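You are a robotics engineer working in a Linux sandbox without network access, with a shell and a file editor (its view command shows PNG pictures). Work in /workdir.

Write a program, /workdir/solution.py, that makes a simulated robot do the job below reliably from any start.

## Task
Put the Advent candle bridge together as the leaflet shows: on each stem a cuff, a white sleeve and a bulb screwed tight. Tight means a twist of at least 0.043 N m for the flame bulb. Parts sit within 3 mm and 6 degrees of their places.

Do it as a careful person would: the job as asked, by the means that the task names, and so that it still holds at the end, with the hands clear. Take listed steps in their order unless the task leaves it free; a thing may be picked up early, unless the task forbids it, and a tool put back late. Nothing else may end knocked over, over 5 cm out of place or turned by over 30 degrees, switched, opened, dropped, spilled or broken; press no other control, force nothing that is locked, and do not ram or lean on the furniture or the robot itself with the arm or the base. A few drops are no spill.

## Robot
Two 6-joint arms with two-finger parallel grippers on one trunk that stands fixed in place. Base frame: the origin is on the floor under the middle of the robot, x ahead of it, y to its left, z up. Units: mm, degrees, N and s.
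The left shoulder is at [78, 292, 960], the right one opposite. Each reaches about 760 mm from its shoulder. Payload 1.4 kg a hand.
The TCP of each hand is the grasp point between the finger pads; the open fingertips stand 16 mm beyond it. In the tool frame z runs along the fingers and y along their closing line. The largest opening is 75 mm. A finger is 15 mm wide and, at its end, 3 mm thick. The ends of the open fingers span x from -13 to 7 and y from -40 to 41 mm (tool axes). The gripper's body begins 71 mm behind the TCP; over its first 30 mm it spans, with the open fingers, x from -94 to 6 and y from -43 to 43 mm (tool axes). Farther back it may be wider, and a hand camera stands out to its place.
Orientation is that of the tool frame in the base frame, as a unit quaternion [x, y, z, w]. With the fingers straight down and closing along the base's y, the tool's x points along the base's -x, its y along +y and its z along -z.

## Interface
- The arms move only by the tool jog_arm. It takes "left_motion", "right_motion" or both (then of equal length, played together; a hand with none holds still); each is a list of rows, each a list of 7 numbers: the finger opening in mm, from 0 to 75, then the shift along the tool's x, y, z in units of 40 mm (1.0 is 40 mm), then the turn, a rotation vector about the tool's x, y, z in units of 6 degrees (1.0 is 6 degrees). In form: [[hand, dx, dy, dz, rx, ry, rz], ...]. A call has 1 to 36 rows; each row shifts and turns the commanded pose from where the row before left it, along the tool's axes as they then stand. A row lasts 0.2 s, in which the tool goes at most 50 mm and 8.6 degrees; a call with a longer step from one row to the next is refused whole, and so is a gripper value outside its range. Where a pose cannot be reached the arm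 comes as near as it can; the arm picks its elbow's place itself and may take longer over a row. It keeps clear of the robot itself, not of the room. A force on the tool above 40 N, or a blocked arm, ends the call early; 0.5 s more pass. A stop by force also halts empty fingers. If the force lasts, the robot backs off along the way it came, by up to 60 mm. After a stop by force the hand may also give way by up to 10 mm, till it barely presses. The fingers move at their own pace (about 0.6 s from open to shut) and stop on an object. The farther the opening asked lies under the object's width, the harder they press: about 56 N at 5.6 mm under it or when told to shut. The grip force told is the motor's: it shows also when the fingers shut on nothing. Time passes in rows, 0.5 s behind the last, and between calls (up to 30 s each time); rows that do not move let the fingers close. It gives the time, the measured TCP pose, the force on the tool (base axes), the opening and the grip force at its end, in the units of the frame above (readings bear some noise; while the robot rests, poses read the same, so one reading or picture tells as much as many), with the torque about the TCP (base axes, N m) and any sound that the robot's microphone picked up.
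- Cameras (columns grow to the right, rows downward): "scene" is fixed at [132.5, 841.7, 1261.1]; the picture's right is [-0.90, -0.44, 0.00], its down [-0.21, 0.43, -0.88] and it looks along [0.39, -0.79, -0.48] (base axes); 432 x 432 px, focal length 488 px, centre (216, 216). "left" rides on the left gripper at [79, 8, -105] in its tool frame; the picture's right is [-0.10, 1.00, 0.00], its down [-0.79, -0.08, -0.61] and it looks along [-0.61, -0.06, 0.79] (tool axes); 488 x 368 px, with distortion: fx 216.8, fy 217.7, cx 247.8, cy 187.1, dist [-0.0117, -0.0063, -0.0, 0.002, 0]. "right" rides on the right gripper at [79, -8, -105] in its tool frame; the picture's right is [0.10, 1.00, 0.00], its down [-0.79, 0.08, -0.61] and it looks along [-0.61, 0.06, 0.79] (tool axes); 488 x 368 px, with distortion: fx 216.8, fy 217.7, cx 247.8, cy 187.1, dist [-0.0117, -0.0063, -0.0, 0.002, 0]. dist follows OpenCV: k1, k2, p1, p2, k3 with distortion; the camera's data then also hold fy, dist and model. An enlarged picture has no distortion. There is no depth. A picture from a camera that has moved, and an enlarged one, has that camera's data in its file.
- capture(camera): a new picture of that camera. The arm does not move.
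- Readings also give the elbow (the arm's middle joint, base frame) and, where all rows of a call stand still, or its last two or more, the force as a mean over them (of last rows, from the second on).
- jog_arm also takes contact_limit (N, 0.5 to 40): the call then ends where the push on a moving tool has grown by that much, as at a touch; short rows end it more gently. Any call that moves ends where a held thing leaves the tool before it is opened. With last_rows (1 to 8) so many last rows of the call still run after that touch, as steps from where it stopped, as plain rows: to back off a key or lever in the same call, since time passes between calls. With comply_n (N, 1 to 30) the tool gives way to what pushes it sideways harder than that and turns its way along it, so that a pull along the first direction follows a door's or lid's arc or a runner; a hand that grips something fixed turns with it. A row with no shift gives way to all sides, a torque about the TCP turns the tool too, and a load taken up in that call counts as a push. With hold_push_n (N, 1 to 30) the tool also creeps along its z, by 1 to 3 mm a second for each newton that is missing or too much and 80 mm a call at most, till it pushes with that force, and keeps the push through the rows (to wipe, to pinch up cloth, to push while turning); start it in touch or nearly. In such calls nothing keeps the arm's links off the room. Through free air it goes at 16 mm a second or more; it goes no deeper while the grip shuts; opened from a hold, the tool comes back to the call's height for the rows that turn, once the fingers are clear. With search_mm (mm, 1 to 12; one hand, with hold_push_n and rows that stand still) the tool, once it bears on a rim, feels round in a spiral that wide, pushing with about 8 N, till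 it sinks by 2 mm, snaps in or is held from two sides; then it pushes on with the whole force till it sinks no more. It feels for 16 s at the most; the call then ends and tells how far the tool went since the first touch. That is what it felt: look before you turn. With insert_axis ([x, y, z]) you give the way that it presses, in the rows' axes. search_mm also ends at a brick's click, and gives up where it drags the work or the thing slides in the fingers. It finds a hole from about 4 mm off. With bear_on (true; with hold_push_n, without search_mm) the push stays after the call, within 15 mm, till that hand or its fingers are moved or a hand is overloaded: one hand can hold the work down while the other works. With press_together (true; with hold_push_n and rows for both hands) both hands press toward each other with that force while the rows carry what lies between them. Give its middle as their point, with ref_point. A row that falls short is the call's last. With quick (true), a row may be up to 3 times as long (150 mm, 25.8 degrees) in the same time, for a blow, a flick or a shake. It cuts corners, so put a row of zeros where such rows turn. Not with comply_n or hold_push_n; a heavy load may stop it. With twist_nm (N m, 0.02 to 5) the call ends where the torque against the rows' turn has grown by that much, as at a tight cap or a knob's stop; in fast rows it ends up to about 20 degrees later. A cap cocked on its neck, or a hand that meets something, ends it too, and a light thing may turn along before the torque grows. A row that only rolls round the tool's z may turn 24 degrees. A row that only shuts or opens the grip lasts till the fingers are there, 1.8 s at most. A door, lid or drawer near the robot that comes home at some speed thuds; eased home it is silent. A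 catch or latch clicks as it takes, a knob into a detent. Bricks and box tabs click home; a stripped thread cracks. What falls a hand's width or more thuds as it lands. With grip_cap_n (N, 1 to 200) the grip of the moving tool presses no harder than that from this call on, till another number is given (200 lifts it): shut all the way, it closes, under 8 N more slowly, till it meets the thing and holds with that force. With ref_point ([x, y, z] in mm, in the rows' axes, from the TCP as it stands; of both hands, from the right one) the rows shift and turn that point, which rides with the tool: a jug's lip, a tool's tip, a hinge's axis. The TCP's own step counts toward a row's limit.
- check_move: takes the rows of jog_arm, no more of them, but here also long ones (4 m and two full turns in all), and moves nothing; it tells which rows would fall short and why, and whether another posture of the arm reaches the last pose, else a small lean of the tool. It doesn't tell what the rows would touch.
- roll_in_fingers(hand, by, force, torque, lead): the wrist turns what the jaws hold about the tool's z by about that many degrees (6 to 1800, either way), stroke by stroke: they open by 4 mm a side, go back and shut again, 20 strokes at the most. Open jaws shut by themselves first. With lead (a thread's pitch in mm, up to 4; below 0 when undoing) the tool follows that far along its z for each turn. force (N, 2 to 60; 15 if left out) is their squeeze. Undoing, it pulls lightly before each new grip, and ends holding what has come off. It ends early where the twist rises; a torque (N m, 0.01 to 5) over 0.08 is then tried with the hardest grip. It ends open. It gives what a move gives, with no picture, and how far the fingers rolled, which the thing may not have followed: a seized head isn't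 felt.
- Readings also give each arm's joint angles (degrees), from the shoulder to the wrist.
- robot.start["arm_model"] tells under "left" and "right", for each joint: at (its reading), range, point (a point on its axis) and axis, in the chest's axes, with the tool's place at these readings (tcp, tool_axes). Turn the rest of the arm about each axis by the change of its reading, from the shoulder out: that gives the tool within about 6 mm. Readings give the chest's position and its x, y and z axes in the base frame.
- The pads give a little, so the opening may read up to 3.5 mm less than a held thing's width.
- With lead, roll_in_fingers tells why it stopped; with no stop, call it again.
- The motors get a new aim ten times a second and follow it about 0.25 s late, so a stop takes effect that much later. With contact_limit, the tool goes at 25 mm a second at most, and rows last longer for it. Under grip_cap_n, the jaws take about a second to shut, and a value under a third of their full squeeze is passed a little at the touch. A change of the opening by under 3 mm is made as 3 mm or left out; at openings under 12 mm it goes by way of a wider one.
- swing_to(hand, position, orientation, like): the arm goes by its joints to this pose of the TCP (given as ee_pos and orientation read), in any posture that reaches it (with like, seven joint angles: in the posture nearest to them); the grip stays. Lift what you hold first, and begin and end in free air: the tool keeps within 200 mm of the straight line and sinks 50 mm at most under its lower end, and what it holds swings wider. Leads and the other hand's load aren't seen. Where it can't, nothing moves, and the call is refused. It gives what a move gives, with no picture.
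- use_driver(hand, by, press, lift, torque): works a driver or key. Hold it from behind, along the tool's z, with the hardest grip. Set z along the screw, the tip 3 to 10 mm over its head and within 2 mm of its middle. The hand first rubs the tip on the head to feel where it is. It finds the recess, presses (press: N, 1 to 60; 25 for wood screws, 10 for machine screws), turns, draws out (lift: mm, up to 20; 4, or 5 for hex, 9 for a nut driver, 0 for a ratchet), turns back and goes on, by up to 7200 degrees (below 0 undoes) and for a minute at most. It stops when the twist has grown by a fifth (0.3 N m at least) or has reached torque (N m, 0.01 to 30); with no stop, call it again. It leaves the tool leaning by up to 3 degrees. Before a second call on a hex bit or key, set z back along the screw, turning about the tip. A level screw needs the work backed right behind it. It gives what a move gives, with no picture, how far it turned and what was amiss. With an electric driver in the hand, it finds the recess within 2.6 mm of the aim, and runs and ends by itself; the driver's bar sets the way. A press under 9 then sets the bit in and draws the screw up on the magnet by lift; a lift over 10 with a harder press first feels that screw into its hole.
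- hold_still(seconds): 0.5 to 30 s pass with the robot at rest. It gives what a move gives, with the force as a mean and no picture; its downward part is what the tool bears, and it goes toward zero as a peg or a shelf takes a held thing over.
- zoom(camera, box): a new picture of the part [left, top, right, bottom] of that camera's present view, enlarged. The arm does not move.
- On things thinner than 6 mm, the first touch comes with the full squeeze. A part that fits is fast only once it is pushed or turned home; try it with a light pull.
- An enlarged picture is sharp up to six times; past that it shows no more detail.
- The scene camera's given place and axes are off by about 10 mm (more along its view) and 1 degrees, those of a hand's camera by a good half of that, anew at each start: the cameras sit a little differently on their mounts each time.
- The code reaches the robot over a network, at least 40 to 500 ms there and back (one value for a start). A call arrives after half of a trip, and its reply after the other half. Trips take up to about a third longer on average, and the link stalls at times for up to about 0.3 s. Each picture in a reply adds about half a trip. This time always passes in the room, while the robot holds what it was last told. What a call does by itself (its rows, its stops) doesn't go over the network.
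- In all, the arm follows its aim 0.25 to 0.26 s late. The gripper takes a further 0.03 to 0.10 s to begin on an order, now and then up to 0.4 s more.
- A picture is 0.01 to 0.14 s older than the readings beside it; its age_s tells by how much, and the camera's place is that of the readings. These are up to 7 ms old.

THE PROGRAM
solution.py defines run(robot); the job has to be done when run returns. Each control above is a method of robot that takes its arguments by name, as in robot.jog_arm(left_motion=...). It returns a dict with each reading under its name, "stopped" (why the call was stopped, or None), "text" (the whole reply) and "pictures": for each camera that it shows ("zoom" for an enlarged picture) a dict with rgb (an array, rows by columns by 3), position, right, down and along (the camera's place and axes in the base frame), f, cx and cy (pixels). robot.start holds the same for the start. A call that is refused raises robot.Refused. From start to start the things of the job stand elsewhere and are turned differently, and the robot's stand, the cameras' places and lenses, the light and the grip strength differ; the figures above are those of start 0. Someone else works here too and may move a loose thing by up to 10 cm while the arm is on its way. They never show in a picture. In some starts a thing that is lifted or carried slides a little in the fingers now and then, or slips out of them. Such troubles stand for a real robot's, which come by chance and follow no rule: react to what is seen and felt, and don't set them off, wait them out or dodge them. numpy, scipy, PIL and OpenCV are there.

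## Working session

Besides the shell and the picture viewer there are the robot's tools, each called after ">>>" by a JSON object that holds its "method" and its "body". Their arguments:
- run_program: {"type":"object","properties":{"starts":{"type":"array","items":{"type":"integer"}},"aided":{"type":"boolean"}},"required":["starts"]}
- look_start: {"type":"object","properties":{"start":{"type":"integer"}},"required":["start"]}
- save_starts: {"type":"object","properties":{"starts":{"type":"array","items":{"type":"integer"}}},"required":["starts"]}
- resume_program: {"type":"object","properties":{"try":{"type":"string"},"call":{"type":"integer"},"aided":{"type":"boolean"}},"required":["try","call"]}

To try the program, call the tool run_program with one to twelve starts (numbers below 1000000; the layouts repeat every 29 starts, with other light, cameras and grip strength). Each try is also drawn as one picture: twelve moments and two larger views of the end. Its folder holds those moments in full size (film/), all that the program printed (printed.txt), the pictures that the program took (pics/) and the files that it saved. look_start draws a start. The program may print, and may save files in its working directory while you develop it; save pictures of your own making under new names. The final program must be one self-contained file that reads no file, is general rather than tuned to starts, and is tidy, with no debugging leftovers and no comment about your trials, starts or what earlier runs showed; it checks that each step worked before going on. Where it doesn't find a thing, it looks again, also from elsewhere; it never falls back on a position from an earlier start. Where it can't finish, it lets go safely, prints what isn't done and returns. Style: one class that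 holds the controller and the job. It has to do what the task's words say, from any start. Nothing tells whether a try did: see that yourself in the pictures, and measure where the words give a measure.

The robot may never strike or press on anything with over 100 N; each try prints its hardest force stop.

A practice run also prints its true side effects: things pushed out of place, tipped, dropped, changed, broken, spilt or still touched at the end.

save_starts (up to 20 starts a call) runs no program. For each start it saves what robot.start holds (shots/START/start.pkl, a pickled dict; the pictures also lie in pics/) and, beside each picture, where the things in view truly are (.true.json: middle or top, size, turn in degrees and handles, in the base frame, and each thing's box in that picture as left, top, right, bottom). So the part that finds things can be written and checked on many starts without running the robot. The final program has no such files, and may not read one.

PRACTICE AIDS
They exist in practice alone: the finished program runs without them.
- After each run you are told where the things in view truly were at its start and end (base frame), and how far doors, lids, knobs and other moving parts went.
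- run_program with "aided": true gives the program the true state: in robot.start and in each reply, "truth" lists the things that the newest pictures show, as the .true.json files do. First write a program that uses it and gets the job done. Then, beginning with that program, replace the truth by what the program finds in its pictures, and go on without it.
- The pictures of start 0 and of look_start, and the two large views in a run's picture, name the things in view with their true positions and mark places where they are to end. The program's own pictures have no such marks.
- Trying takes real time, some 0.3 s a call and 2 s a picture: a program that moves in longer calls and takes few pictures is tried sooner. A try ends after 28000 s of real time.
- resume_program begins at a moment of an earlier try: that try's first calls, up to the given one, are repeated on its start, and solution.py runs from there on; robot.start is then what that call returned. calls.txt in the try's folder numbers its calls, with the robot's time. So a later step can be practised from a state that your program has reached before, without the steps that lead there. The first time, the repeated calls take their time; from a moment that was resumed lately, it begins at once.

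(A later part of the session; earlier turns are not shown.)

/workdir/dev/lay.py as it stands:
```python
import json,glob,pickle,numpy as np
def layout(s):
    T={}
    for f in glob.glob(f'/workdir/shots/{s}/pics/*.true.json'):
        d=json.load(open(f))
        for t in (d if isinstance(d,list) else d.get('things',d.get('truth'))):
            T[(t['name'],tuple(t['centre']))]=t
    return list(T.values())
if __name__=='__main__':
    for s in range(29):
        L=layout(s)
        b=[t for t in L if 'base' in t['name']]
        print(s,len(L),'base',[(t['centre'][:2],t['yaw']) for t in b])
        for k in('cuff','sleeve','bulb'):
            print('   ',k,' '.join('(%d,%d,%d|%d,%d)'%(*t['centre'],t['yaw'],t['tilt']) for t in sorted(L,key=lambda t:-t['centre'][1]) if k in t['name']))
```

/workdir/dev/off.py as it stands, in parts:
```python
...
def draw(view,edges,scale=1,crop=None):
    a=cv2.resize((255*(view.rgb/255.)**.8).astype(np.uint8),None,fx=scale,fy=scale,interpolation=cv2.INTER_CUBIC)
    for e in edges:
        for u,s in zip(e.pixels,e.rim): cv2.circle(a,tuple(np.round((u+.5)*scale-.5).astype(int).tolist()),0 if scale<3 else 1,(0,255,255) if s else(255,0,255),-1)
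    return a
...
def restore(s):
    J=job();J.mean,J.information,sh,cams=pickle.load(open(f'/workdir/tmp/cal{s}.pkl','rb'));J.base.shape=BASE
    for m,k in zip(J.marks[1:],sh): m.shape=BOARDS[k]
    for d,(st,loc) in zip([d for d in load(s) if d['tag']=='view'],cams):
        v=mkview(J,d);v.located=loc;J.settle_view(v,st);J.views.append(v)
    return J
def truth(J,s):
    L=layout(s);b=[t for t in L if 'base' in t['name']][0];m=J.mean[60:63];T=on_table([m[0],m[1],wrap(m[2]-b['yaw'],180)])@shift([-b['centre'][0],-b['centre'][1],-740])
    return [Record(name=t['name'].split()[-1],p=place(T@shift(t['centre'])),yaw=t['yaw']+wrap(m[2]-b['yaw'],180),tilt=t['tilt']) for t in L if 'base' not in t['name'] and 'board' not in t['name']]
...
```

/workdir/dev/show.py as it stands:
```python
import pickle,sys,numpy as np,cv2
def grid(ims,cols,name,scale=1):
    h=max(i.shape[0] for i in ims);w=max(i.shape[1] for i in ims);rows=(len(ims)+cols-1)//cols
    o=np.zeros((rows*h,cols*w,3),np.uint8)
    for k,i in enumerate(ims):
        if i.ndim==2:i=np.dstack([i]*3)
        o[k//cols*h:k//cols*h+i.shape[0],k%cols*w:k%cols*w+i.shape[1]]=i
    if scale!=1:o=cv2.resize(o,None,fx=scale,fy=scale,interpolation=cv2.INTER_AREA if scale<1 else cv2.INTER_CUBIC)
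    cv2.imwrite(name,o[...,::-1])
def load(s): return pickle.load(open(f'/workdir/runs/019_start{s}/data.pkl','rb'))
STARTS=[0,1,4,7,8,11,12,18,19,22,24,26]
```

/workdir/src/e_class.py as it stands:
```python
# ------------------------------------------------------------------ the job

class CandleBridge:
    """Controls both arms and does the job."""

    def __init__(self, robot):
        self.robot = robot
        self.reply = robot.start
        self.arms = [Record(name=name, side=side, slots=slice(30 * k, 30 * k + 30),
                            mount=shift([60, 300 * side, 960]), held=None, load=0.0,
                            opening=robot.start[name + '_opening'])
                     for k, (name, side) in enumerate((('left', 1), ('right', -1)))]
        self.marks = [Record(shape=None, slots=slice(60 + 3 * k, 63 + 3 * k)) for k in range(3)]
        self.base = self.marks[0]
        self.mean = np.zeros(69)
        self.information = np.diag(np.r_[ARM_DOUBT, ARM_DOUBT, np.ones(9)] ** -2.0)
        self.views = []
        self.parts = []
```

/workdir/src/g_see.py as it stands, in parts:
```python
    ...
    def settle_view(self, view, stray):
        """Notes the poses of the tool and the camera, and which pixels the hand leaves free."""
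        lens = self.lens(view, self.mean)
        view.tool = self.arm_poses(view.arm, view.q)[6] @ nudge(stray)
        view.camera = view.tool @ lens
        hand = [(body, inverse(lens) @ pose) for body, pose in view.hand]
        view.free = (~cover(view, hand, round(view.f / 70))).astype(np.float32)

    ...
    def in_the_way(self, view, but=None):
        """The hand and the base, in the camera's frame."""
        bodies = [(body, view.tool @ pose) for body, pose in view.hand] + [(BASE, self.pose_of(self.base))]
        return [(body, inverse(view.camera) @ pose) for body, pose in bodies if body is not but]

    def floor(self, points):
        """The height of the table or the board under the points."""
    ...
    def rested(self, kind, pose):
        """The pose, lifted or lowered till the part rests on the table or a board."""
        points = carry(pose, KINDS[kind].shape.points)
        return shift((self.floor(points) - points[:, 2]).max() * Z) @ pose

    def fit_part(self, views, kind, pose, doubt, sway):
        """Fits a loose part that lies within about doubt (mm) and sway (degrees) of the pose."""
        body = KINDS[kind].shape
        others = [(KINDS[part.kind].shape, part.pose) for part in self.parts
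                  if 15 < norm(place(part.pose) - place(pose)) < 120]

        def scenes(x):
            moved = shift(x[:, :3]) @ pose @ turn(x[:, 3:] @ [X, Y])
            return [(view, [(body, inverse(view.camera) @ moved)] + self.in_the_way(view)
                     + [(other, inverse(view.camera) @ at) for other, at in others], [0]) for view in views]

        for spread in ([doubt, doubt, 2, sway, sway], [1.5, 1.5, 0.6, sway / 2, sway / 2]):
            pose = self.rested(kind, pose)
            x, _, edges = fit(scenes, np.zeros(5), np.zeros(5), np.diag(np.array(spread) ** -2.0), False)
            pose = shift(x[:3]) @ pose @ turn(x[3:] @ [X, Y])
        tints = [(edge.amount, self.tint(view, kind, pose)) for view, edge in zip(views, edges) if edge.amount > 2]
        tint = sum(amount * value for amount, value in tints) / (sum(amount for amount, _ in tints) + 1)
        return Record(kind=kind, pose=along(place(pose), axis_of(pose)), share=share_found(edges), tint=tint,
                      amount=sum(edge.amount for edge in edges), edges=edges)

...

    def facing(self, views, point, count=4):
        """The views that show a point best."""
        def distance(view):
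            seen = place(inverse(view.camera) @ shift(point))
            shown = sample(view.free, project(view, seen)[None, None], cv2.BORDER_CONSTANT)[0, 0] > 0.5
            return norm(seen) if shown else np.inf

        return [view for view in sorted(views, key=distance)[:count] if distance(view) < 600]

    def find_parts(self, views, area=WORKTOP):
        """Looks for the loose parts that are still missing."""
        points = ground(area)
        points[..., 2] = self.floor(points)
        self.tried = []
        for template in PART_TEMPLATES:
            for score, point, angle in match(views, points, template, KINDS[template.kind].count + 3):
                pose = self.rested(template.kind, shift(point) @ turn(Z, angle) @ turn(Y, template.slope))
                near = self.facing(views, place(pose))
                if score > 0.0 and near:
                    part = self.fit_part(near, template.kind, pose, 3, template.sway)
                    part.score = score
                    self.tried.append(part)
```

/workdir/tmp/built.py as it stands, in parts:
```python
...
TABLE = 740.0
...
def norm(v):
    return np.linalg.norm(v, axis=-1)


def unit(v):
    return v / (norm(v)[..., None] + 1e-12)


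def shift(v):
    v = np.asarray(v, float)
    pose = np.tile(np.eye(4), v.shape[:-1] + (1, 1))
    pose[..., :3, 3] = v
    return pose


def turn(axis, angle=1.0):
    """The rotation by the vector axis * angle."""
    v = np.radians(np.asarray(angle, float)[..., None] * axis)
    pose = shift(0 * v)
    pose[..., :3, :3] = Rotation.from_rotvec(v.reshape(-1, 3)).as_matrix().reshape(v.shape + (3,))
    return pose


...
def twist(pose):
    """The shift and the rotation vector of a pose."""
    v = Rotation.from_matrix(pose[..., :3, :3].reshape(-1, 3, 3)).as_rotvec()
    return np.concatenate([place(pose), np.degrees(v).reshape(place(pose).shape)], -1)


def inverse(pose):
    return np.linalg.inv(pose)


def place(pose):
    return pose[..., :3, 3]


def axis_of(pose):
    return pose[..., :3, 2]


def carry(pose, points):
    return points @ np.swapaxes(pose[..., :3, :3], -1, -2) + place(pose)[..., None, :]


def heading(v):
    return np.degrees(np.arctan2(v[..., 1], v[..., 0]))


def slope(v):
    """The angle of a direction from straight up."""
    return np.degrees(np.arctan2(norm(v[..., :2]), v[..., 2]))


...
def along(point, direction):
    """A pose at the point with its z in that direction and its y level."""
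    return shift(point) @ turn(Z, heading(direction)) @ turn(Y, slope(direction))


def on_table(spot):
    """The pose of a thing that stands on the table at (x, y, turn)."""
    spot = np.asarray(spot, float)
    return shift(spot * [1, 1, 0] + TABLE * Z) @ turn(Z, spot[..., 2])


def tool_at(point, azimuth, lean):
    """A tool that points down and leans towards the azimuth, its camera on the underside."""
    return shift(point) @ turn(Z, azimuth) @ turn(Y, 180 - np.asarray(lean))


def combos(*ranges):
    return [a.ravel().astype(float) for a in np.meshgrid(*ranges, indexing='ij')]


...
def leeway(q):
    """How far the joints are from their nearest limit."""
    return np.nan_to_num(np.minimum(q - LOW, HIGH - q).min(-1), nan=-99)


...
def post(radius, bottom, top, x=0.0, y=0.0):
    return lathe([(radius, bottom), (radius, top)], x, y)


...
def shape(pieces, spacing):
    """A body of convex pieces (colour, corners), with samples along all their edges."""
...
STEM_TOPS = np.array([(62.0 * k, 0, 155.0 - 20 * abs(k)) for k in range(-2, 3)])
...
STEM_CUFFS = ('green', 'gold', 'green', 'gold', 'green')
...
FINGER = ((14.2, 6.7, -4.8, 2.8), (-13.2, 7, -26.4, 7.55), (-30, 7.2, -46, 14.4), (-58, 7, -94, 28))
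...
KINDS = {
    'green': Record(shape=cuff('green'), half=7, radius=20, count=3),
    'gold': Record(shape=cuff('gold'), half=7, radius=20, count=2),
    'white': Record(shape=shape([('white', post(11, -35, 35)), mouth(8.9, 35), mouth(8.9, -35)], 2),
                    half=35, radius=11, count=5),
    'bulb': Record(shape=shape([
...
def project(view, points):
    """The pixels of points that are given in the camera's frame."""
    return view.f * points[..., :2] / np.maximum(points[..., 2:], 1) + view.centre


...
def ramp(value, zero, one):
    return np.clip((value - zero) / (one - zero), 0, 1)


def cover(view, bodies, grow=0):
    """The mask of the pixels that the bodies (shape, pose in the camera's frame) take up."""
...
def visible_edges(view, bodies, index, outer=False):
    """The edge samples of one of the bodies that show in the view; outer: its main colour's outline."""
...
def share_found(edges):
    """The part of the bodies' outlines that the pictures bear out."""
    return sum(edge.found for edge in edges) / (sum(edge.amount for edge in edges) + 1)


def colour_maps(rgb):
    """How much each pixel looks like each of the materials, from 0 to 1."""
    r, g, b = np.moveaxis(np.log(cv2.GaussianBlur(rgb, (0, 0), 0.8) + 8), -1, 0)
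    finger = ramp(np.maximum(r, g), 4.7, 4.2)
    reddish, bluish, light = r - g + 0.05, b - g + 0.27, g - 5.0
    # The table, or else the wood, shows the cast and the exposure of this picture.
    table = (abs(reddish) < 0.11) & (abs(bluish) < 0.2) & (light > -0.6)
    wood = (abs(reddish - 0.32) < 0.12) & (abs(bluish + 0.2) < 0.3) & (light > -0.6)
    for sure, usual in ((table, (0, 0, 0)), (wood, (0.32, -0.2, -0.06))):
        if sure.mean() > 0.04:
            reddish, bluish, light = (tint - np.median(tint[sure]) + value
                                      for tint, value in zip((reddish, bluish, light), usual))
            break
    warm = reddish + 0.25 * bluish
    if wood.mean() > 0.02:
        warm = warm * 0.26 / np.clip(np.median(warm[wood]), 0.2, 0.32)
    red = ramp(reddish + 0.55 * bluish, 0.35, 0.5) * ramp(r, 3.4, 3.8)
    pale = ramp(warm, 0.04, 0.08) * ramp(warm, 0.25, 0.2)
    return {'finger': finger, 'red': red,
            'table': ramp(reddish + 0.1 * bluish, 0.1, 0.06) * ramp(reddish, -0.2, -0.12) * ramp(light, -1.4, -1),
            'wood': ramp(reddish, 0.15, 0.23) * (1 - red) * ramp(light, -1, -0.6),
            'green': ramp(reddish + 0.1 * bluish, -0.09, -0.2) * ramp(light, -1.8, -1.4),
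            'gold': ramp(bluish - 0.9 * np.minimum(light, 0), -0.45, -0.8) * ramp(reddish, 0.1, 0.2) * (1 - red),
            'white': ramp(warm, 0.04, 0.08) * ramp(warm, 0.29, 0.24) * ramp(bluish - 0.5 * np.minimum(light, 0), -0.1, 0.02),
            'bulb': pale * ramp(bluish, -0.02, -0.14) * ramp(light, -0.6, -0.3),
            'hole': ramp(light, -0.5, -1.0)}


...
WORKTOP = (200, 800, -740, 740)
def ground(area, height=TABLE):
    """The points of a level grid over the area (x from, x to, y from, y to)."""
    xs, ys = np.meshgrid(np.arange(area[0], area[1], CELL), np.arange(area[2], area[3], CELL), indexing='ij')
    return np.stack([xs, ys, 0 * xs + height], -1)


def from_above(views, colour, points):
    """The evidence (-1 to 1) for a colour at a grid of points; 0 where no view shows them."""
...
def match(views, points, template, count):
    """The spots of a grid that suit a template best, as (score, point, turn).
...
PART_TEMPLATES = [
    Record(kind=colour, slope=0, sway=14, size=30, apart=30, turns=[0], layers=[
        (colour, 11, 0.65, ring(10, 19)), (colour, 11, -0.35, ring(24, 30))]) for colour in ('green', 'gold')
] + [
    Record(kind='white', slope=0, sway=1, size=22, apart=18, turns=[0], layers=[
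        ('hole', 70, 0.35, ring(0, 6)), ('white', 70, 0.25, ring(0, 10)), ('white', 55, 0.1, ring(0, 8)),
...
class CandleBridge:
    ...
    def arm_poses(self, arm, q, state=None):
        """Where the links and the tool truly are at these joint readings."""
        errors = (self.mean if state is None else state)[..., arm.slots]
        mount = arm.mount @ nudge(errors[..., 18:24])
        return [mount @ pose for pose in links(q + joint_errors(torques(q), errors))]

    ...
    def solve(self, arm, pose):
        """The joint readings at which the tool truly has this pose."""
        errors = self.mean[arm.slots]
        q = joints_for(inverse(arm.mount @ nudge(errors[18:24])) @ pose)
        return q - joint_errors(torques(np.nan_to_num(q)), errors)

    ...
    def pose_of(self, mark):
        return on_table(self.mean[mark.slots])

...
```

```bash
cd /workdir; python3 - <<'E'
s=open('src/g_see.py').read()
a=s.index("    def find_parts")
s=s[:a]+'''    def missing(self, kind):
        held = [arm.held for arm in self.arms if arm.held]
        return KINDS[kind].count - sum(part.kind == kind for part in self.parts + self.mounted + held)

    def find_parts(self, views, area=WORKTOP):
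        """Looks for the loose parts that are still missing."""
        points = ground(area)
        points[..., 2] = self.floor(points)
        found = []
        for template in [template for template in PART_TEMPLATES if self.missing(template.kind)]:
            for score, point, angle in match(views, points, template, KINDS[template.kind].count + 3):
                pose = self.rested(template.kind, shift(point) @ turn(Z, angle) @ turn(Y, template.slope))
                near = self.facing(views, place(pose))
                if score > 0.15 and near and self.vacant(template.kind, pose):
                    part = self.fit_part(near, template.kind, pose, 3, template.sway)
                    part.merit = score + part.share + part.tint
                    found.append(part)
        for part in sorted(found, key=lambda part: -part.merit):
            if part.merit > 1.35 and part.share > 0.5 and self.missing(part.kind) and self.vacant(part.kind, part.pose):
                self.parts.append(part)
        self.tried = found

    def vacant(self, kind, pose):
        """Whether a part in this pose would be apart from all that are known."""
        def core(kind, pose):
            steps = np.linspace(-1, 1, 15)[:, None] * max(KINDS[kind].half - KINDS[kind].radius, 0)
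            return place(pose) + steps * axis_of(pose)

        return all(norm(core(kind, pose)[:, None] - core(part.kind, part.pose)).min()
                   > 0.65 * (KINDS[kind].radius + KINDS[part.kind].radius) for part in self.parts + self.mounted)

'''
open('src/g_see.py','w').write(s)
s=open('src/e_class.py').read()
s=s.replace("        self.parts = []\n","        self.parts = []\n        self.mounted = []\n")
open('src/e_class.py','w').write(s)
E
cat > dev/det3.py <<'E'
from off import *
def crop(J,v,P,r=60,scale=3):
    u=project(v,place(inverse(v.camera)@shift(P)));E=[visible_edges(v,[(KINDS[p.kind].shape,inverse(v.camera)@p.pose)],0) for p in J.parts]
    a=np.pad(draw(v,E,scale),((r*scale,)*2,(r*scale,)*2,(0,0)));x,y=(np.round(u)*scale).astype(int);return a[y:y+2*r*scale,x:x+2*r*scale]
if __name__=='__main__':
  ims=[]
  for s,Ps in((7,[(634,84,747)]),(8,[(639,66,751),(465,-617,755)]),(4,[(625,350,766),(620,457,747)]),(18,[(705,305,748)])):
    J=restore(s);V=[v for v in J.views if v.located];J.find_parts(V);print(s,len(J.parts),[(p.kind,round(p.merit,2)) for p in J.parts[-3:]])
    for P in Ps:
        c=[crop(J,v,np.array(P,float),40) for v in J.facing(V,np.array(P,float))];ims+=(c+[0*c[0]]*4)[:4]
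  grid(ims,8,'/workdir/tmp/a.png')
E
cd dev; python3 det3.py
```

```text
7 14 [('white', 2.19), ('white', 1.75), ('gold', 1.36)]
8 15 [('green', 2.03), ('bulb', 1.95), ('gold', 1.82)]
4 15 [('green', 2.01), ('gold', 1.96), ('white', 1.95)]
18 15 [('white', 2.06), ('bulb', 2.06), ('gold', 1.43)]
```

View /workdir/tmp/a.png

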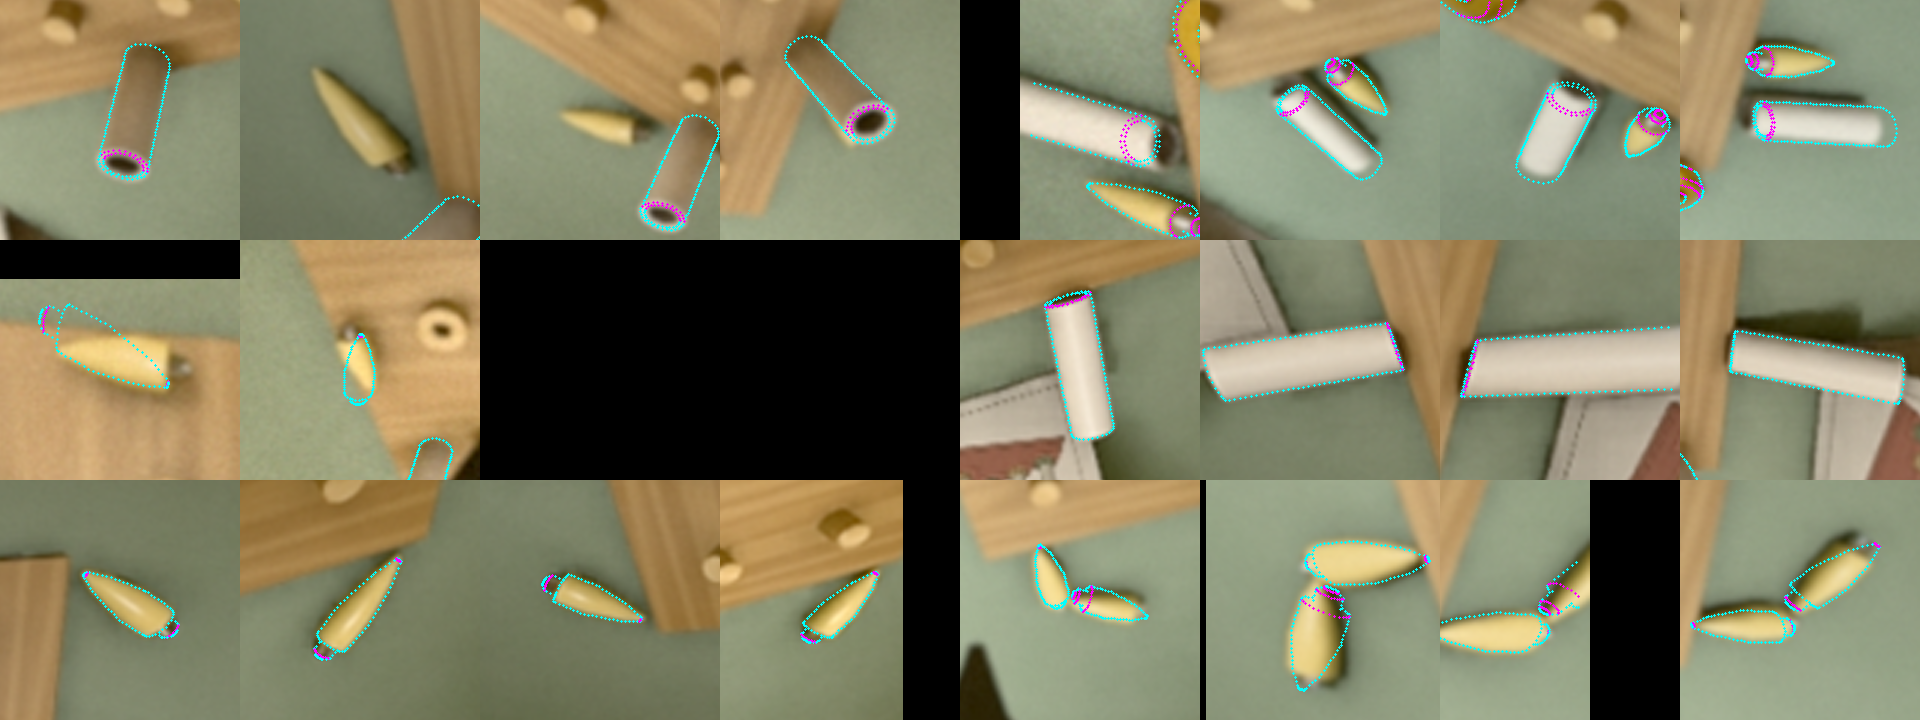

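```bash
cd /workdir; python3 - <<'E'
s=open('src/g_see.py').read()
a=s.index("    def fit_part");b=s.index("    def facing")
s=s[:a]+'''    def fit_part(self, views, kind, pose, sway):
        """Fits a loose part that rests near the pose, its axis within about sway degrees."""
        body = KINDS[kind].shape
        near = [(KINDS[part.kind].shape, part.pose) for part in self.parts
                if 15 < norm(place(part.pose) - place(pose)) < 120]
        hiding = [self.in_the_way(view) + [(other, inverse(view.camera) @ at) for other, at in near] for view in views]

        def scenes(x):
            moved = shift(x[:, :3]) @ pose @ turn(x[:, 3:] @ [X, Y])
            return [(view, [(body, inverse(view.camera) @ moved)] + others, [0]) for view, others in zip(views, hiding)]

        for spread in ([3, 3, 2, sway, sway], [2, 2, 0.6, sway / 2, sway / 2]):
            pose = self.rested(kind, pose)
            x, _, edges = fit(scenes, np.zeros(5), np.zeros(5), np.diag(np.array(spread) ** -2.0), False)
            pose = shift(x[:3]) @ pose @ turn(x[3:] @ [X, Y])
        inside, around = [], []
        for view, others in zip(views, hiding):
            main, free = [(Record(solids=body.solids[:1]), inverse(view.camera) @ pose)], ~cover(view, others)
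            inside.append(view.colours[kind][cover(view, main) & free])
            around.append(view.colours[kind][cover(view, main, 4) & ~cover(view, main, 1) & free])
        tint, halo = (np.concatenate(values).sum() / (sum(map(len, values)) + 20) for values in (inside, around))
        return Record(kind=kind, pose=along(place(pose), axis_of(pose)), edges=edges,
                      merit=share_found(edges) * 1.5 + tint - halo)

    def best_fit(self, views, kind, pose, sway):
        """Like fit_part, but also tries a lying part slid along, and a bulb the other way round."""
        starts = [np.eye(4)]
        if slope(axis_of(pose)) > 45:
            starts += [shift(-8 * Z), shift(8 * Z)] if kind != 'bulb' else [
                turn(Z, 180) @ turn(Y, 2 * slope(axis_of(pose))) @ shift(slide * Z) for slide in (0, 8)]
        return max((self.fit_part(views, kind, pose @ start, sway) for start in starts), key=lambda part: part.merit)

'''+s[b:]
a=s.index("    def find_parts");b=s.index("    def vacant")
s=s[:a]+'''    def find_parts(self, views, area=WORKTOP):
        """Looks for the loose parts that are still missing."""
        points = ground(area)
        points[..., 2] = self.floor(points)
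        for kind in [kind for kind in KINDS if self.missing(kind)]:
            known = [(KINDS[part.kind].shape, part.pose) for part in self.parts + self.mounted]
            for view in views:
                bodies = self.in_the_way(view) + [(body, inverse(view.camera) @ pose) for body, pose in known]
                view.free = (~cover(view, bodies, 1)).astype(np.float32)
            guesses = [(score, self.rested(kind, shift(point) @ turn(Z, angle) @ turn(Y, template.slope)), template.sway)
                       for template in PART_TEMPLATES if template.kind == kind
                       for score, point, angle in match(views, points, template, KINDS[kind].count + 3)]
            for score, pose, sway in sorted(guesses, key=lambda guess: -guess[0]):
                near = self.facing(views, place(pose), 3)
                if score > 0.15 and near and self.missing(kind) and self.vacant(kind, pose):
                    part = self.best_fit(near, kind, pose, sway)
                    self.tried.append((kind,score,part.merit,place(part.pose)))
                    if part.merit > 1.15 and self.vacant(kind, part.pose):
                        self.parts.append(part)

'''+s[b:]
open('src/g_see.py','w').write(s)
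s=open('src/c_vision.py').read()
s=s.replace("-0.45, -0.8) * ramp(reddish, 0.1, 0.2)","-0.35, -0.6) * ramp(reddish, 0.1, 0.2)")
open('src/c_vision.py','w').write(s)
E
cat > dev/det.py <<'E'
from det3 import *
ims=[]
for s in map(int,sys.argv[1:]):
    J=restore(s);J.tried=[];t0=time.time();V=[v for v in J.views if v.located];J.find_parts(V);T=truth(J,s)
    e=[min(norm(t.p-place(p.pose)) for t in T) for p in J.parts]
    print(s,round(time.time()-t0),len(J.parts),'far',[(p.kind,place(p.pose).round().tolist()) for p,d in zip(J.parts,e) if d>6],'low',[(k,round(a,2),round(m,2),min(round(norm(t.p-p)) for t in T)) for k,a,m,p in J.tried if m<1.55])
    pickle.dump([(p.kind,p.pose) for p in J.parts],open(f'/workdir/tmp/parts{s}.pkl','wb'))
    for v in V: J.settle_view(v,twist(inverse(J.arm_poses(v.arm,v.q)[6])@v.tool))
    c=[crop(J,J.facing(V,place(p.pose))[0],place(p.pose),31,2) for p in J.parts];ims+=(c+[0*c[0]]*3)[:15]
grid(ims,15,f'/workdir/tmp/a{sys.argv[1]}.png')
E
cd dev; export OMP_NUM_THREADS=1; (python3 det.py 0 1 4 7 11 12 > ../tmp/o1.txt & sleep 1; python3 det.py 18 19 22 24 26 8 > ../tmp/o2.txt; wait); cat ../tmp/o1.txt ../tmp/o2.txt; python3 -c "
import cv2,numpy as np
cv2.imwrite('../tmp/a.png',np.vstack([cv2.imread('../tmp/a0.png'),cv2.imread('../tmp/a18.png')]))"
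```

```text
0 5 15 far [('bulb', [583.0, -153.0, 752.0])] low []
1 6 15 far [('white', [772.0, -154.0, 753.0])] low [('white', 0.53, 1.2, 188)]
4 6 15 far [('white', [690.0, -42.0, 752.0])] low [('white', 0.52, 1.3, 157)]
7 6 14 far [('white', [701.0, -145.0, 753.0])] low [('gold', 0.31, 1.49, 1), ('white', 0.51, 1.07, 173), ('white', 0.5, 1.12, 195), ('white', 0.48, 1.02, 164), ('white', 0.46, 1.02, 207), ('white', 0.42, 1.22, 239)]
11 6 15 far [] low []
12 6 15 far [] low []
18 6 15 far [] low [('gold', 0.5, 1.53, 1)]
19 6 15 far [] low [('gold', 0.51, 1.5, 2)]
22 5 15 far [] low []
24 6 15 far [] low []
26 6 15 far [('bulb', [623.0, 131.0, 749.0])] low []
8 5 15 far [] low [('bulb', 0.67, 1.35, 6)]
```

View /workdir/tmp/a.png

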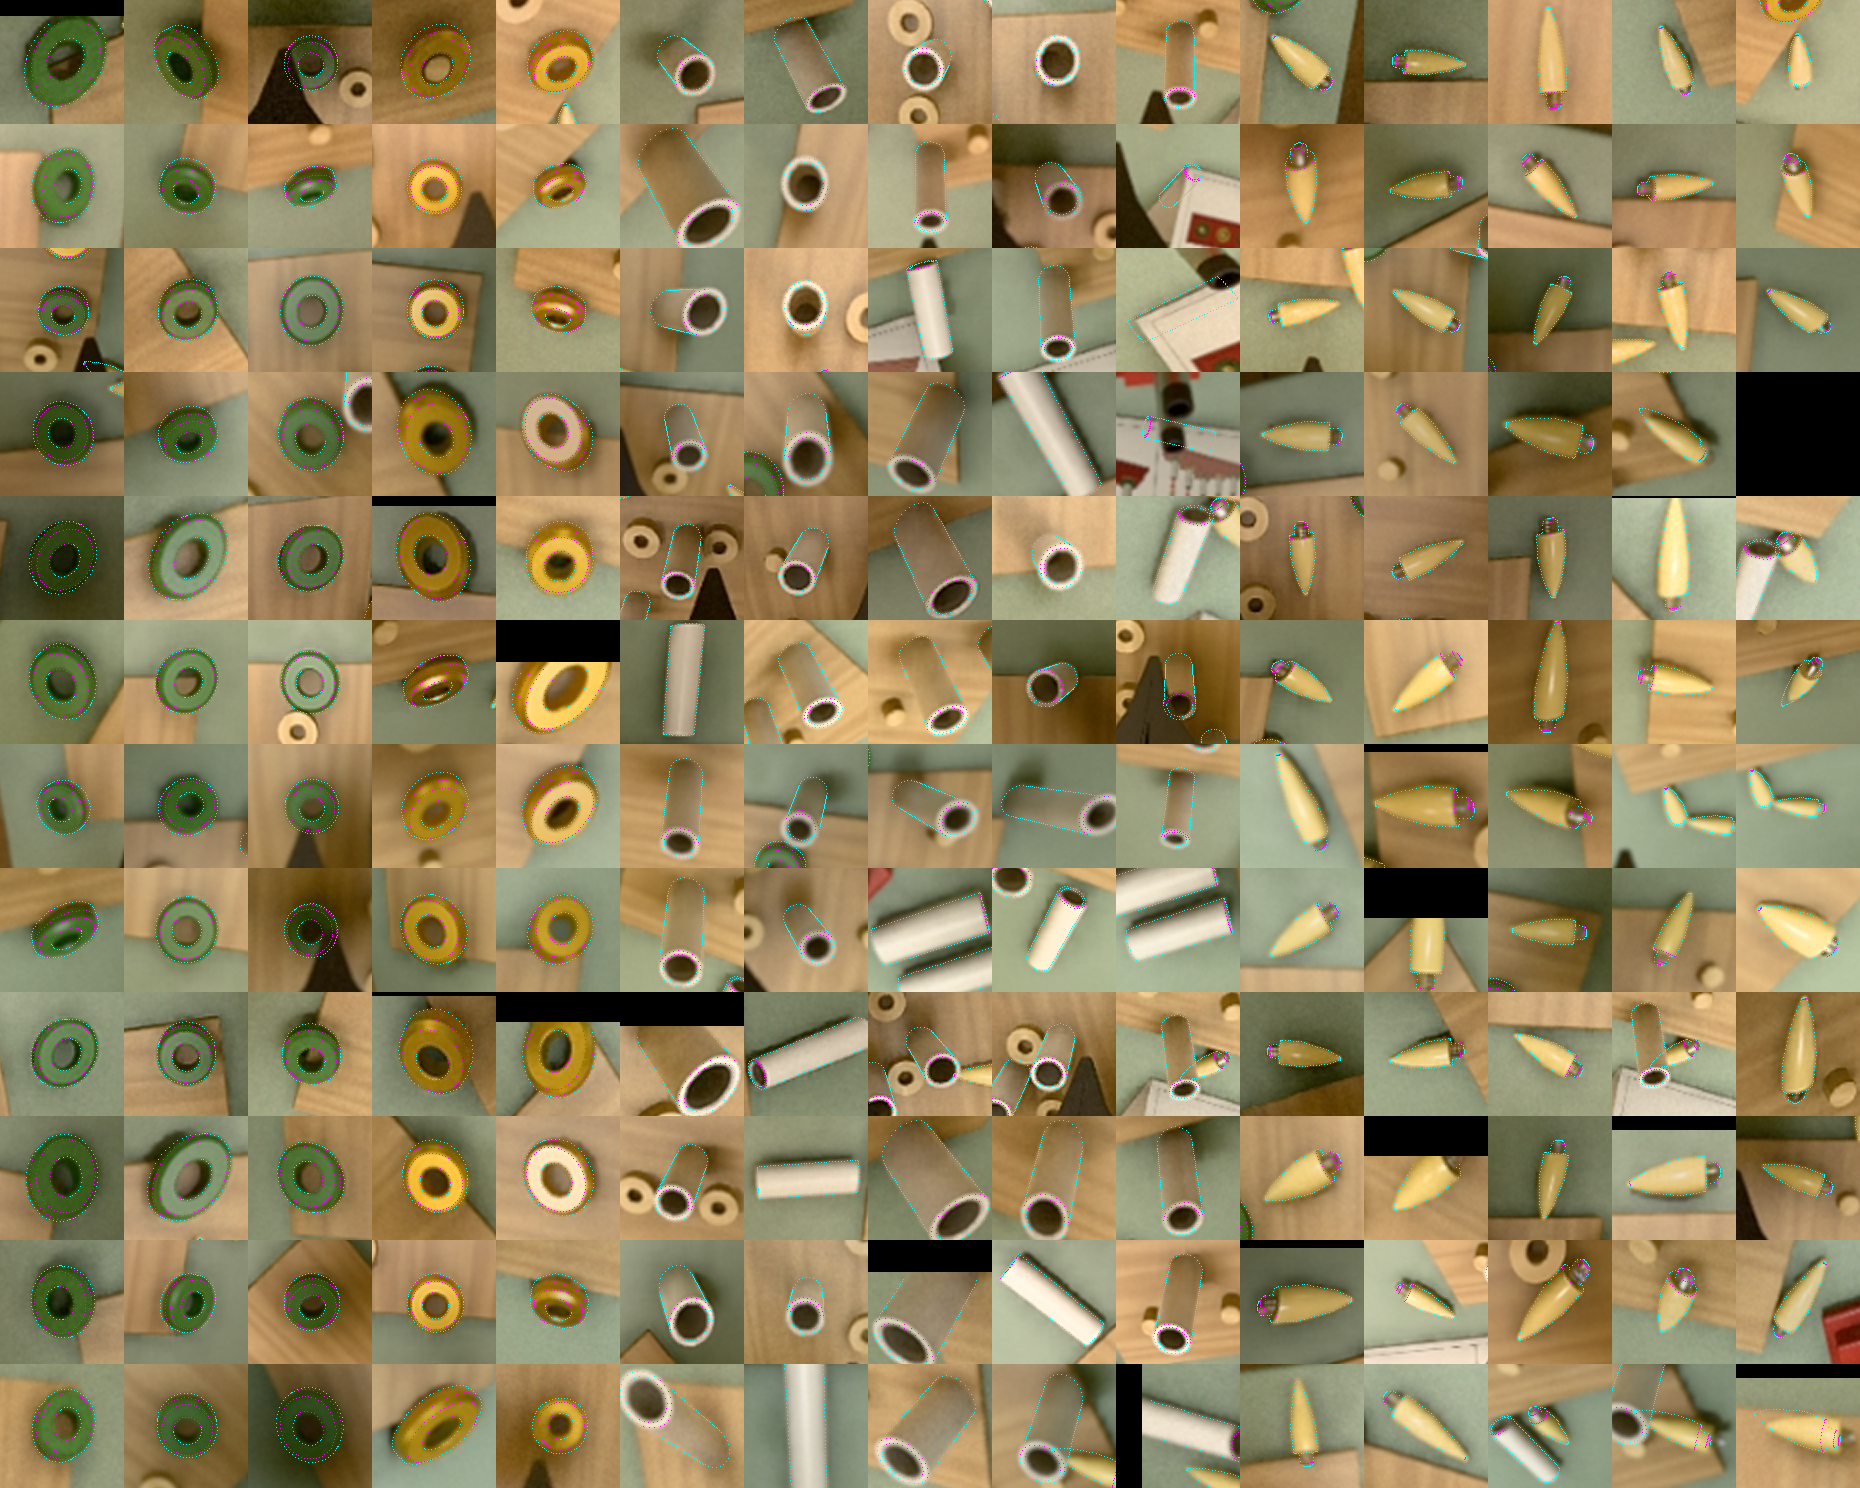

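```bash
cd /workdir
python3 - <<'E'
s=open('src/g_see.py').read()
s=s.replace('''            known = [(KINDS[part.kind].shape, part.pose) for part in self.parts + self.mounted]
''','''            known = [(KINDS[part.kind].shape, part.pose) for part in self.parts + self.mounted]
''')
a=s.index("            for score, pose, sway in sorted(guesses");b=s.index("    def vacant")
s=s[:a]+'''            found = [self.best_fit(near, kind, pose, sway) for score, pose, sway in guesses
                     if score > 0.15 and self.vacant(kind, pose) and (near := self.facing(views, place(pose), 3))]
            for part in sorted(found, key=lambda part: -part.merit):
                if part.merit > 1.25 and self.missing(kind) and self.vacant(kind, part.pose):
                    self.parts.append(part)

'''+s[b:]
s=s.replace('''        """Whether a part in this pose would be apart from all that are known."""
''','''        """Whether a part in this pose would be on the table, apart from the leaflet and the known parts."""
        if self.inland(place(pose)) < -5 or distance([self.leaflet], place(pose)) < 0:
            return False

''')
s+='''    def map_table(self, views):
        """Finds the table's rim and the leaflet's stand."""
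        points = ground((160, 900, -800, 800))
        top = cv2.morphologyEx((from_above(views, 'table', points) > 0.3).astype(np.uint8), cv2.MORPH_OPEN, np.ones((5, 5)))
        count, labels, stats, _ = cv2.connectedComponentsWithStats(top)
        if count > 1:
            sizes = stats[1:, cv2.CC_STAT_AREA]
            self.rim = ConvexHull(points[np.isin(labels, 1 + np.flatnonzero(sizes > 0.1 * sizes.max()))][:, :2]).equations
        paper = ((from_above(views, 'white', points) > 0) & (points[..., 0] > 560)).astype(np.uint8)
        paper = cv2.morphologyEx(cv2.morphologyEx(paper, cv2.MORPH_OPEN, np.ones((3, 3))), cv2.MORPH_CLOSE, np.ones((9, 9)))
        count, labels, stats, _ = cv2.connectedComponentsWithStats(cv2.morphologyEx(paper, cv2.MORPH_OPEN, np.ones((17, 17))))
        if count > 1:
            paper = labels == 1 + stats[1:, cv2.CC_STAT_AREA].argmax()
            columns = np.flatnonzero(paper.any(0))
            front = points[paper.argmax(0)[columns], columns]
            frames = turn(Z, np.arange(-40, 41))
            depth = carry(inverse(frames), front)[..., 0]
            depth -= np.percentile(depth, 15, axis=1)[:, None]
            best = (abs(depth) < 6).sum(1).argmax()
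            ends = front[abs(depth[best]) < 6][[0, -1]]
            self.leaflet = stand(shift(ends.mean(0)) @ frames[best], max(norm(ends[1] - ends[0]) + 30, 380))

    def inland(self, points):
        """How far the points are inside the table's rim."""
        return -(points[..., :2] @ self.rim[:, :2].T + self.rim[:, 2]).max(-1)

'''
open('src/g_see.py','w').write(s)
s=open('src/e_class.py').read()
s=s.replace("        self.mounted = []\n","""        self.mounted = []
        self.rim = np.array([[-1.0, 0, 200]])
        self.leaflet = stand(on_table([600, 0, 0]), 1400)
""")
open('src/e_class.py','w').write(s)
E
cat > src/d_room.py <<'E'
# ------------------------------------------------------------------ keeping clear

def block(pose, half):
    """An obstacle: a box with these half sizes, or a cylinder (radius, half length)."""
    return Record(into=inverse(pose), half=np.array(half, float), centre=place(pose), radius=norm(np.array(half)))


def blocks_of(body, pose):
    """The pieces of a body as obstacles."""
    return [block(pose @ shift(solid.centre), np.ptp(solid.corners, axis=0)[(len(solid.corners) > 8):] / 2)
            for solid in body.solids if solid.colour != 'hole']


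def stand(front, width):
    """The leaflet, which leans back from its lower edge."""
    return block(front @ turn(Y, 22) @ shift([100, 0, 160]), (100, width / 2, 160))


ROBOT_BEAM = block(shift([40, 0, 838]), (135, 430, 62))


def distance(obstacles, points):
    """How far the points are from the nearest obstacle; below 0 inside one."""
    flat = np.reshape(points, (-1, 3))
    least = np.full(len(flat), 99.0)
    for obstacle in obstacles:
        near = np.flatnonzero((abs(flat - obstacle.centre) < obstacle.radius + 99).all(1))
        local = abs(carry(obstacle.into, flat[near]))
        if len(obstacle.half) == 2:
            local = np.column_stack([norm(local[:, :2]), local[:, 2]])
        beyond = local - obstacle.half
        least[near] = np.minimum(least[near], norm(np.maximum(beyond, 0)) + np.minimum(beyond.max(1), 0))
    return least.reshape(np.shape(points)[:-1])


def finger_balls():
    """Balls (x, y, z, radius) that fill a finger, y counting outward from its pad."""
    heights, *measures = np.array(FINGER)[::-1].T
    balls = []
    for z in (12.8, 8, 2, -5, -13, -22, -33, -46):
        back, front, thick = (np.interp(z, heights, values) for values in measures)
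        count = int((back - front - thick) / max(thick, 5)) + 2
        balls += [(x, thick / 2, z, thick / 2 + (12.8 - z) / 20)
                  for x in np.linspace(front + thick / 2, back - thick / 2, count)]
    return np.array(balls)


FINGER_BALLS = finger_balls()
# With some room to spare: the gripper's body, its motor, the camera and its bracket ...
HAND_BALLS = np.array([(x, y, -78, 26) for x in (-77, -44, -11) for y in (-42, -14, 14, 42)]
                      + [(-44, 0, z, 38) for z in (-115, -150, -185)]
                      + [(88, y, -118, 28) for y in (-6, 6)] + [(x, 0, -125, 18) for x in (5, 30, 55)], float)
# ... and, by link, the forearm and the wrist.
ARM_BALLS = ((2, np.array([(x, 0, 60, 50) for x in (90, 145, 195, 245)], float)),
             (3, np.array([(x, 0, -74, 42) for x in (-50, 50)], float)))


def part_balls(kind):
    """Balls that fill a part."""
    if kind in STEM_CUFFS:
        return np.c_[post(13, 0, 0)[:28:3], np.full(10, 8)]
    size = KINDS[kind]
    return np.array([(0, 0, z, size.radius) for z in np.linspace(5 - size.half, size.half - 5, 6)])


E
cat > src/h_plan.py <<'E'
    # -------------------------------------------------------------- planning

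    def obstacles(self, but=None):
        """All that an arm must not touch."""
        found = [ROBOT_BEAM, self.leaflet]
        if not self.surveyed:
            return found + [block(shift([550, 0, TABLE]), (320, 800, 170))]
        for mark in self.marks:
            if mark.shape and mark is not but:
                found += blocks_of(mark.shape, self.pose_of(mark))
        return found + [block(part.pose, (KINDS[part.kind].radius, KINDS[part.kind].half))
                        for part in self.parts + self.mounted if part is not but]

    def clearance(self, arm, q, opening, obstacles, held=None):
        """How near the arm, and what it holds, comes to the table and the obstacles."""
        poses = self.arm_poses(arm, q)
        groups = [(poses[link], balls) for link, balls in ARM_BALLS] + [(poses[6], HAND_BALLS)]
        groups += [(poses[6] @ shift(np.multiply.outer(side * np.asarray(opening) / 2, Y)), FINGER_BALLS * [1, side, 1, 1])
                   for side in (-1, 1)]
        if held:
            groups.append((poses[6] @ held.grip, part_balls(held.kind)))
        centres = np.concatenate([carry(pose, balls[:, :3]) for pose, balls in groups], -2)
        radii = np.concatenate([balls[:, 3] for _, balls in groups])
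        return (np.minimum(distance(obstacles, centres), centres[..., 2] - TABLE) - radii).min(-1)

    def rate(self, arm, poses, lifts, opening, obstacles):
        """What it costs to have the tool in each of the poses, and lifted above it by each of
        the lifts; infinite where the arm can't, or would touch something."""
        q = self.solve(arm, shift(np.multiply.outer(lifts, Z))[:, None] @ poses)
        room = leeway(q).min(0)
        cost = np.where(room > 3, 12 / np.maximum(room, 1), np.inf)
        opening = np.broadcast_to(opening, cost.shape)
        for layer, lift in zip(q, lifts):
            fine = np.isfinite(cost)
            if fine.any():
                gap = self.clearance(arm, layer[fine], opening[fine], obstacles)
                cost[fine] += np.where(gap > min(0.8 + lift / 12, 5), 3 / np.maximum(gap, 1) ** 1.5, np.inf)
        return cost

    def grasps(self, arm, part):
        """The ways to take a part: tool poses, the part's pose in each, openings and costs."""
        size, axis = KINDS[part.kind], axis_of(part.pose)
        if part.kind in STEM_CUFFS or slope(axis) < 45:
            azimuth, lean, depth, more = combos(range(-150, 151, 10), range(-20, 51, 10),
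                                                (7, 5, 3) if part.kind in STEM_CUFFS else (12,), (13, 8))
            tool = tool_at(np.zeros(3), azimuth, lean)
            across = tool[:, :3, 1]
            tool = turn(unit(np.cross(axis, across)), np.degrees(np.arcsin(across @ axis))) @ tool
            offset, skew = np.full(len(lean), 0.0 if part.kind in STEM_CUFFS else 20.0), 0 * lean
            cost = abs(lean - 15) / 60 + abs(across @ axis) * 3
        else:
            way, skew, lean, depth, offset, more = combos(
                (0, 180), (0, -20, 20, -40, 40, -55, 55), range(-40, 51, 5), (7, 5.5, 4),
                (-5, -10) if part.kind == 'bulb' else (-18, 0, 18), (11, 7))
            tool = tool_at(np.zeros(3), heading(axis) + way + skew, lean)
            cost = abs(skew) / 10 + (offset == -10) * 0.5
        across = np.radians(abs(skew))
        opening = np.minimum(2 * size.radius / np.cos(across) + 14 * np.tan(across) + more, 75)
        spot = np.column_stack([1 - 0.39 * depth + np.clip(lean / 12, -2, 3), 0 * depth, 14.2 - depth])
        poses = shift(place(part.pose) + offset[:, None] * axis) @ tool @ shift(-spot)
        # A part that lies askew turns into line as the fingers shut.
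        grips = shift(spot) @ inverse(turn(Z, -skew) @ tool) @ shift(-offset[:, None] * axis - place(part.pose)) @ part.pose
        cost = cost + np.maximum(7 - depth, 0) ** 2 / 5 + (more < 10) * 1.2
        cost += self.rate(arm, poses, (0, 8, 20, 40, LIFT), opening, self.obstacles(part))
        fine = np.flatnonzero(np.isfinite(cost))
        return [Record(arm=arm, pose=poses[k], grip=grips[k], opening=opening[k], cost=cost[k], skew=skew[k])
                for k in fine[np.argsort(cost[fine])]]

    @staticmethod
    def upended(kind, grip):
        """The grip, with a cuff's or sleeve's upper end being the one on the hand's side."""
        return grip @ turn(Y, 180) if kind != 'bulb' and axis_of(grip)[2] > 0 else grip

    def over_stem(self, kind, grip, stem, azimuth, base=None):
        """The tool poses at which a held part just touches the top of a stem."""
        top = place((self.pose_of(self.base) if base is None else base) @ shift(STEM_TOPS[stem]))
        poses = shift(top + KINDS[kind].half * Z) @ inverse(grip)
        return shift(top) @ turn(Z, azimuth - heading(poses[:3, 1]) + 90) @ shift(-top) @ poses

    def mounting(self, arm, kind, grip, stem):
        """The best azimuth from which to set a held part on a stem, and its cost."""
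        azimuth = np.arange(-180.0, 180, 6)
        poses = shift(-DEPTHS[kind] * Z) @ self.over_stem(kind, grip, stem, azimuth)
        lifts = (0, DEPTHS[kind] + HOVER, DEPTHS[kind] + RETREAT)
        cost = self.rate(arm, poses, lifts, 2 * KINDS[kind].radius + 12, self.obstacles())
        return azimuth[cost.argmin()], cost.min()

    def stroke(self, arm, stem):
        """The longest sweep in which the arm can turn a bulb: (lean, first azimuth, last, cost)."""
        lean, azimuth = combos(range(-10, 41, 5), range(170, -171, -10))
        top = place(self.pose_of(self.base) @ shift(STEM_TOPS[stem]))
        bulb = [part for part in self.mounted if part.stem == stem and part.kind == 'bulb']
        poses = tool_at(top + 15 * Z, azimuth, lean) @ shift(-SCREW_SPOT)
        cost = self.rate(arm, poses, (0, 8), 32, self.obstacles(*bulb)).reshape(11, -1)
        lifted = self.rate(arm, poses, (25, 50), 32, self.obstacles(*bulb)).reshape(11, -1)
        best = (0, 0, 0, np.inf)
        for row, first, steps in product(range(11), range(35), range(4, 19)):
            if first + steps < 35:
                price = (cost[row, first:first + steps + 1].max() + lifted[row, first] + 30 / steps
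                         + abs(5 * row - 10) / 10)
                if price < best[3]:
                    best = (5 * row - 10, azimuth[first], azimuth[first + steps], price)
        return best

E
python3 - <<'E'
s=open('/workdir/src/e_class.py').read()
s=s.replace("class CandleBridge:","""LIFT = 65       # above a loose part, to look at it and to leave with it
HOVER = 10      # between a held part and its stem while the camera compares them
RETREAT = 45    # above the stem, after letting go
DEPTHS = {'green': 30, 'gold': 30, 'white': 30, 'bulb': 4}      # how far a part is led onto its stem
SCREW_SPOT = np.array([-1.5, 0, 6])     # of the pads, where they hold a bulb to turn it


class CandleBridge:""").replace("        self.views = []\n","        self.views = []\n        self.surveyed = False\n")
open('/workdir/src/e_class.py','w').write(s)
E
cat > dev/pl1.py <<'E'
from off import *
def world(s):
    J=restore(s);J.map_table([v for v in J.views if v.located]);J.surveyed=True
    J.parts=[Record(kind=k,pose=p) for k,p in pickle.load(open(f'/workdir/tmp/parts{s}.pkl','rb'))];return J
def top(J,size=.5):
    P=ground((160,900,-800,800));V=[v for v in J.views if v.located];a=np.dstack([from_above(V,c,P) for c in('wood','table','white')]);a=((a+1)*100).astype(np.uint8)
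    a[abs(J.inland(P))<2]=255;a[abs(distance(J.obstacles(),P+5*Z))<1.5]=(255,255,0);a[abs(distance(J.obstacles(),P+15*Z))<1.5]=(255,255,0);return a[::-1,::-1].copy()
if __name__=='__main__':
    ims=[]
    for s in STARTS:
        J=restore(s);V=[v for v in J.views if v.located];J.map_table(V);J.find_parts(V);J.surveyed=True;pickle.dump([(p.kind,p.pose) for p in J.parts],open(f'/workdir/tmp/parts{s}.pkl','wb'))
        t=time.time();o=[]
        for p in J.parts:
            g=[x for a in J.arms for x in J.grasps(a,p)[:1]];b=min(g,key=lambda x:x.cost) if g else None
            if b is None or b.cost>4.5: o.append((p.kind,place(p.pose).round().tolist(),round(slope(axis_of(p.pose))),round(heading(axis_of(p.pose))),b and (round(b.cost,1),b.skew)))
        print(s,len(J.parts),round(time.time()-t,1),o);ims.append(top(J))
    grid(ims,3,'/workdir/tmp/a.png',.8)
E
cd dev; export OMP_NUM_THREADS=1; python3 pl1.py
```

```text
0 15 6.3 [('bulb', [570.0, 234.0, 748.0], 97, 179, (6.1, 0.0)), ('bulb', [501.0, 475.0, 748.0], 91, -4, None)]
1 15 5.9 [('bulb', [543.0, 469.0, 748.0], 95, 4, None)]
4 15 7.6 []
7 15 8.6 [('bulb', [632.0, 86.0, 748.0], 101, -47, None)]
8 15 8.2 []
11 15 8.2 [('bulb', [565.0, 503.0, 748.0], 91, -80, (9.1, -55.0)), ('bulb', [532.0, -125.0, 749.0], 91, 61, None)]
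12 15 8.1 []
18 15 5.1 [('bulb', [717.0, 321.0, 748.0], 93, -116, None)]
19 15 11.9 []
22 15 6.0 []
24 15 10.2 []
26 15 7.4 [('white', [686.0, 228.0, 753.0], 95, 84, None), ('bulb', [556.0, -237.0, 748.0], 95, 164, None), ('bulb', [513.0, 328.0, 756.0], 94, -50, (5.9, 40.0))]
```

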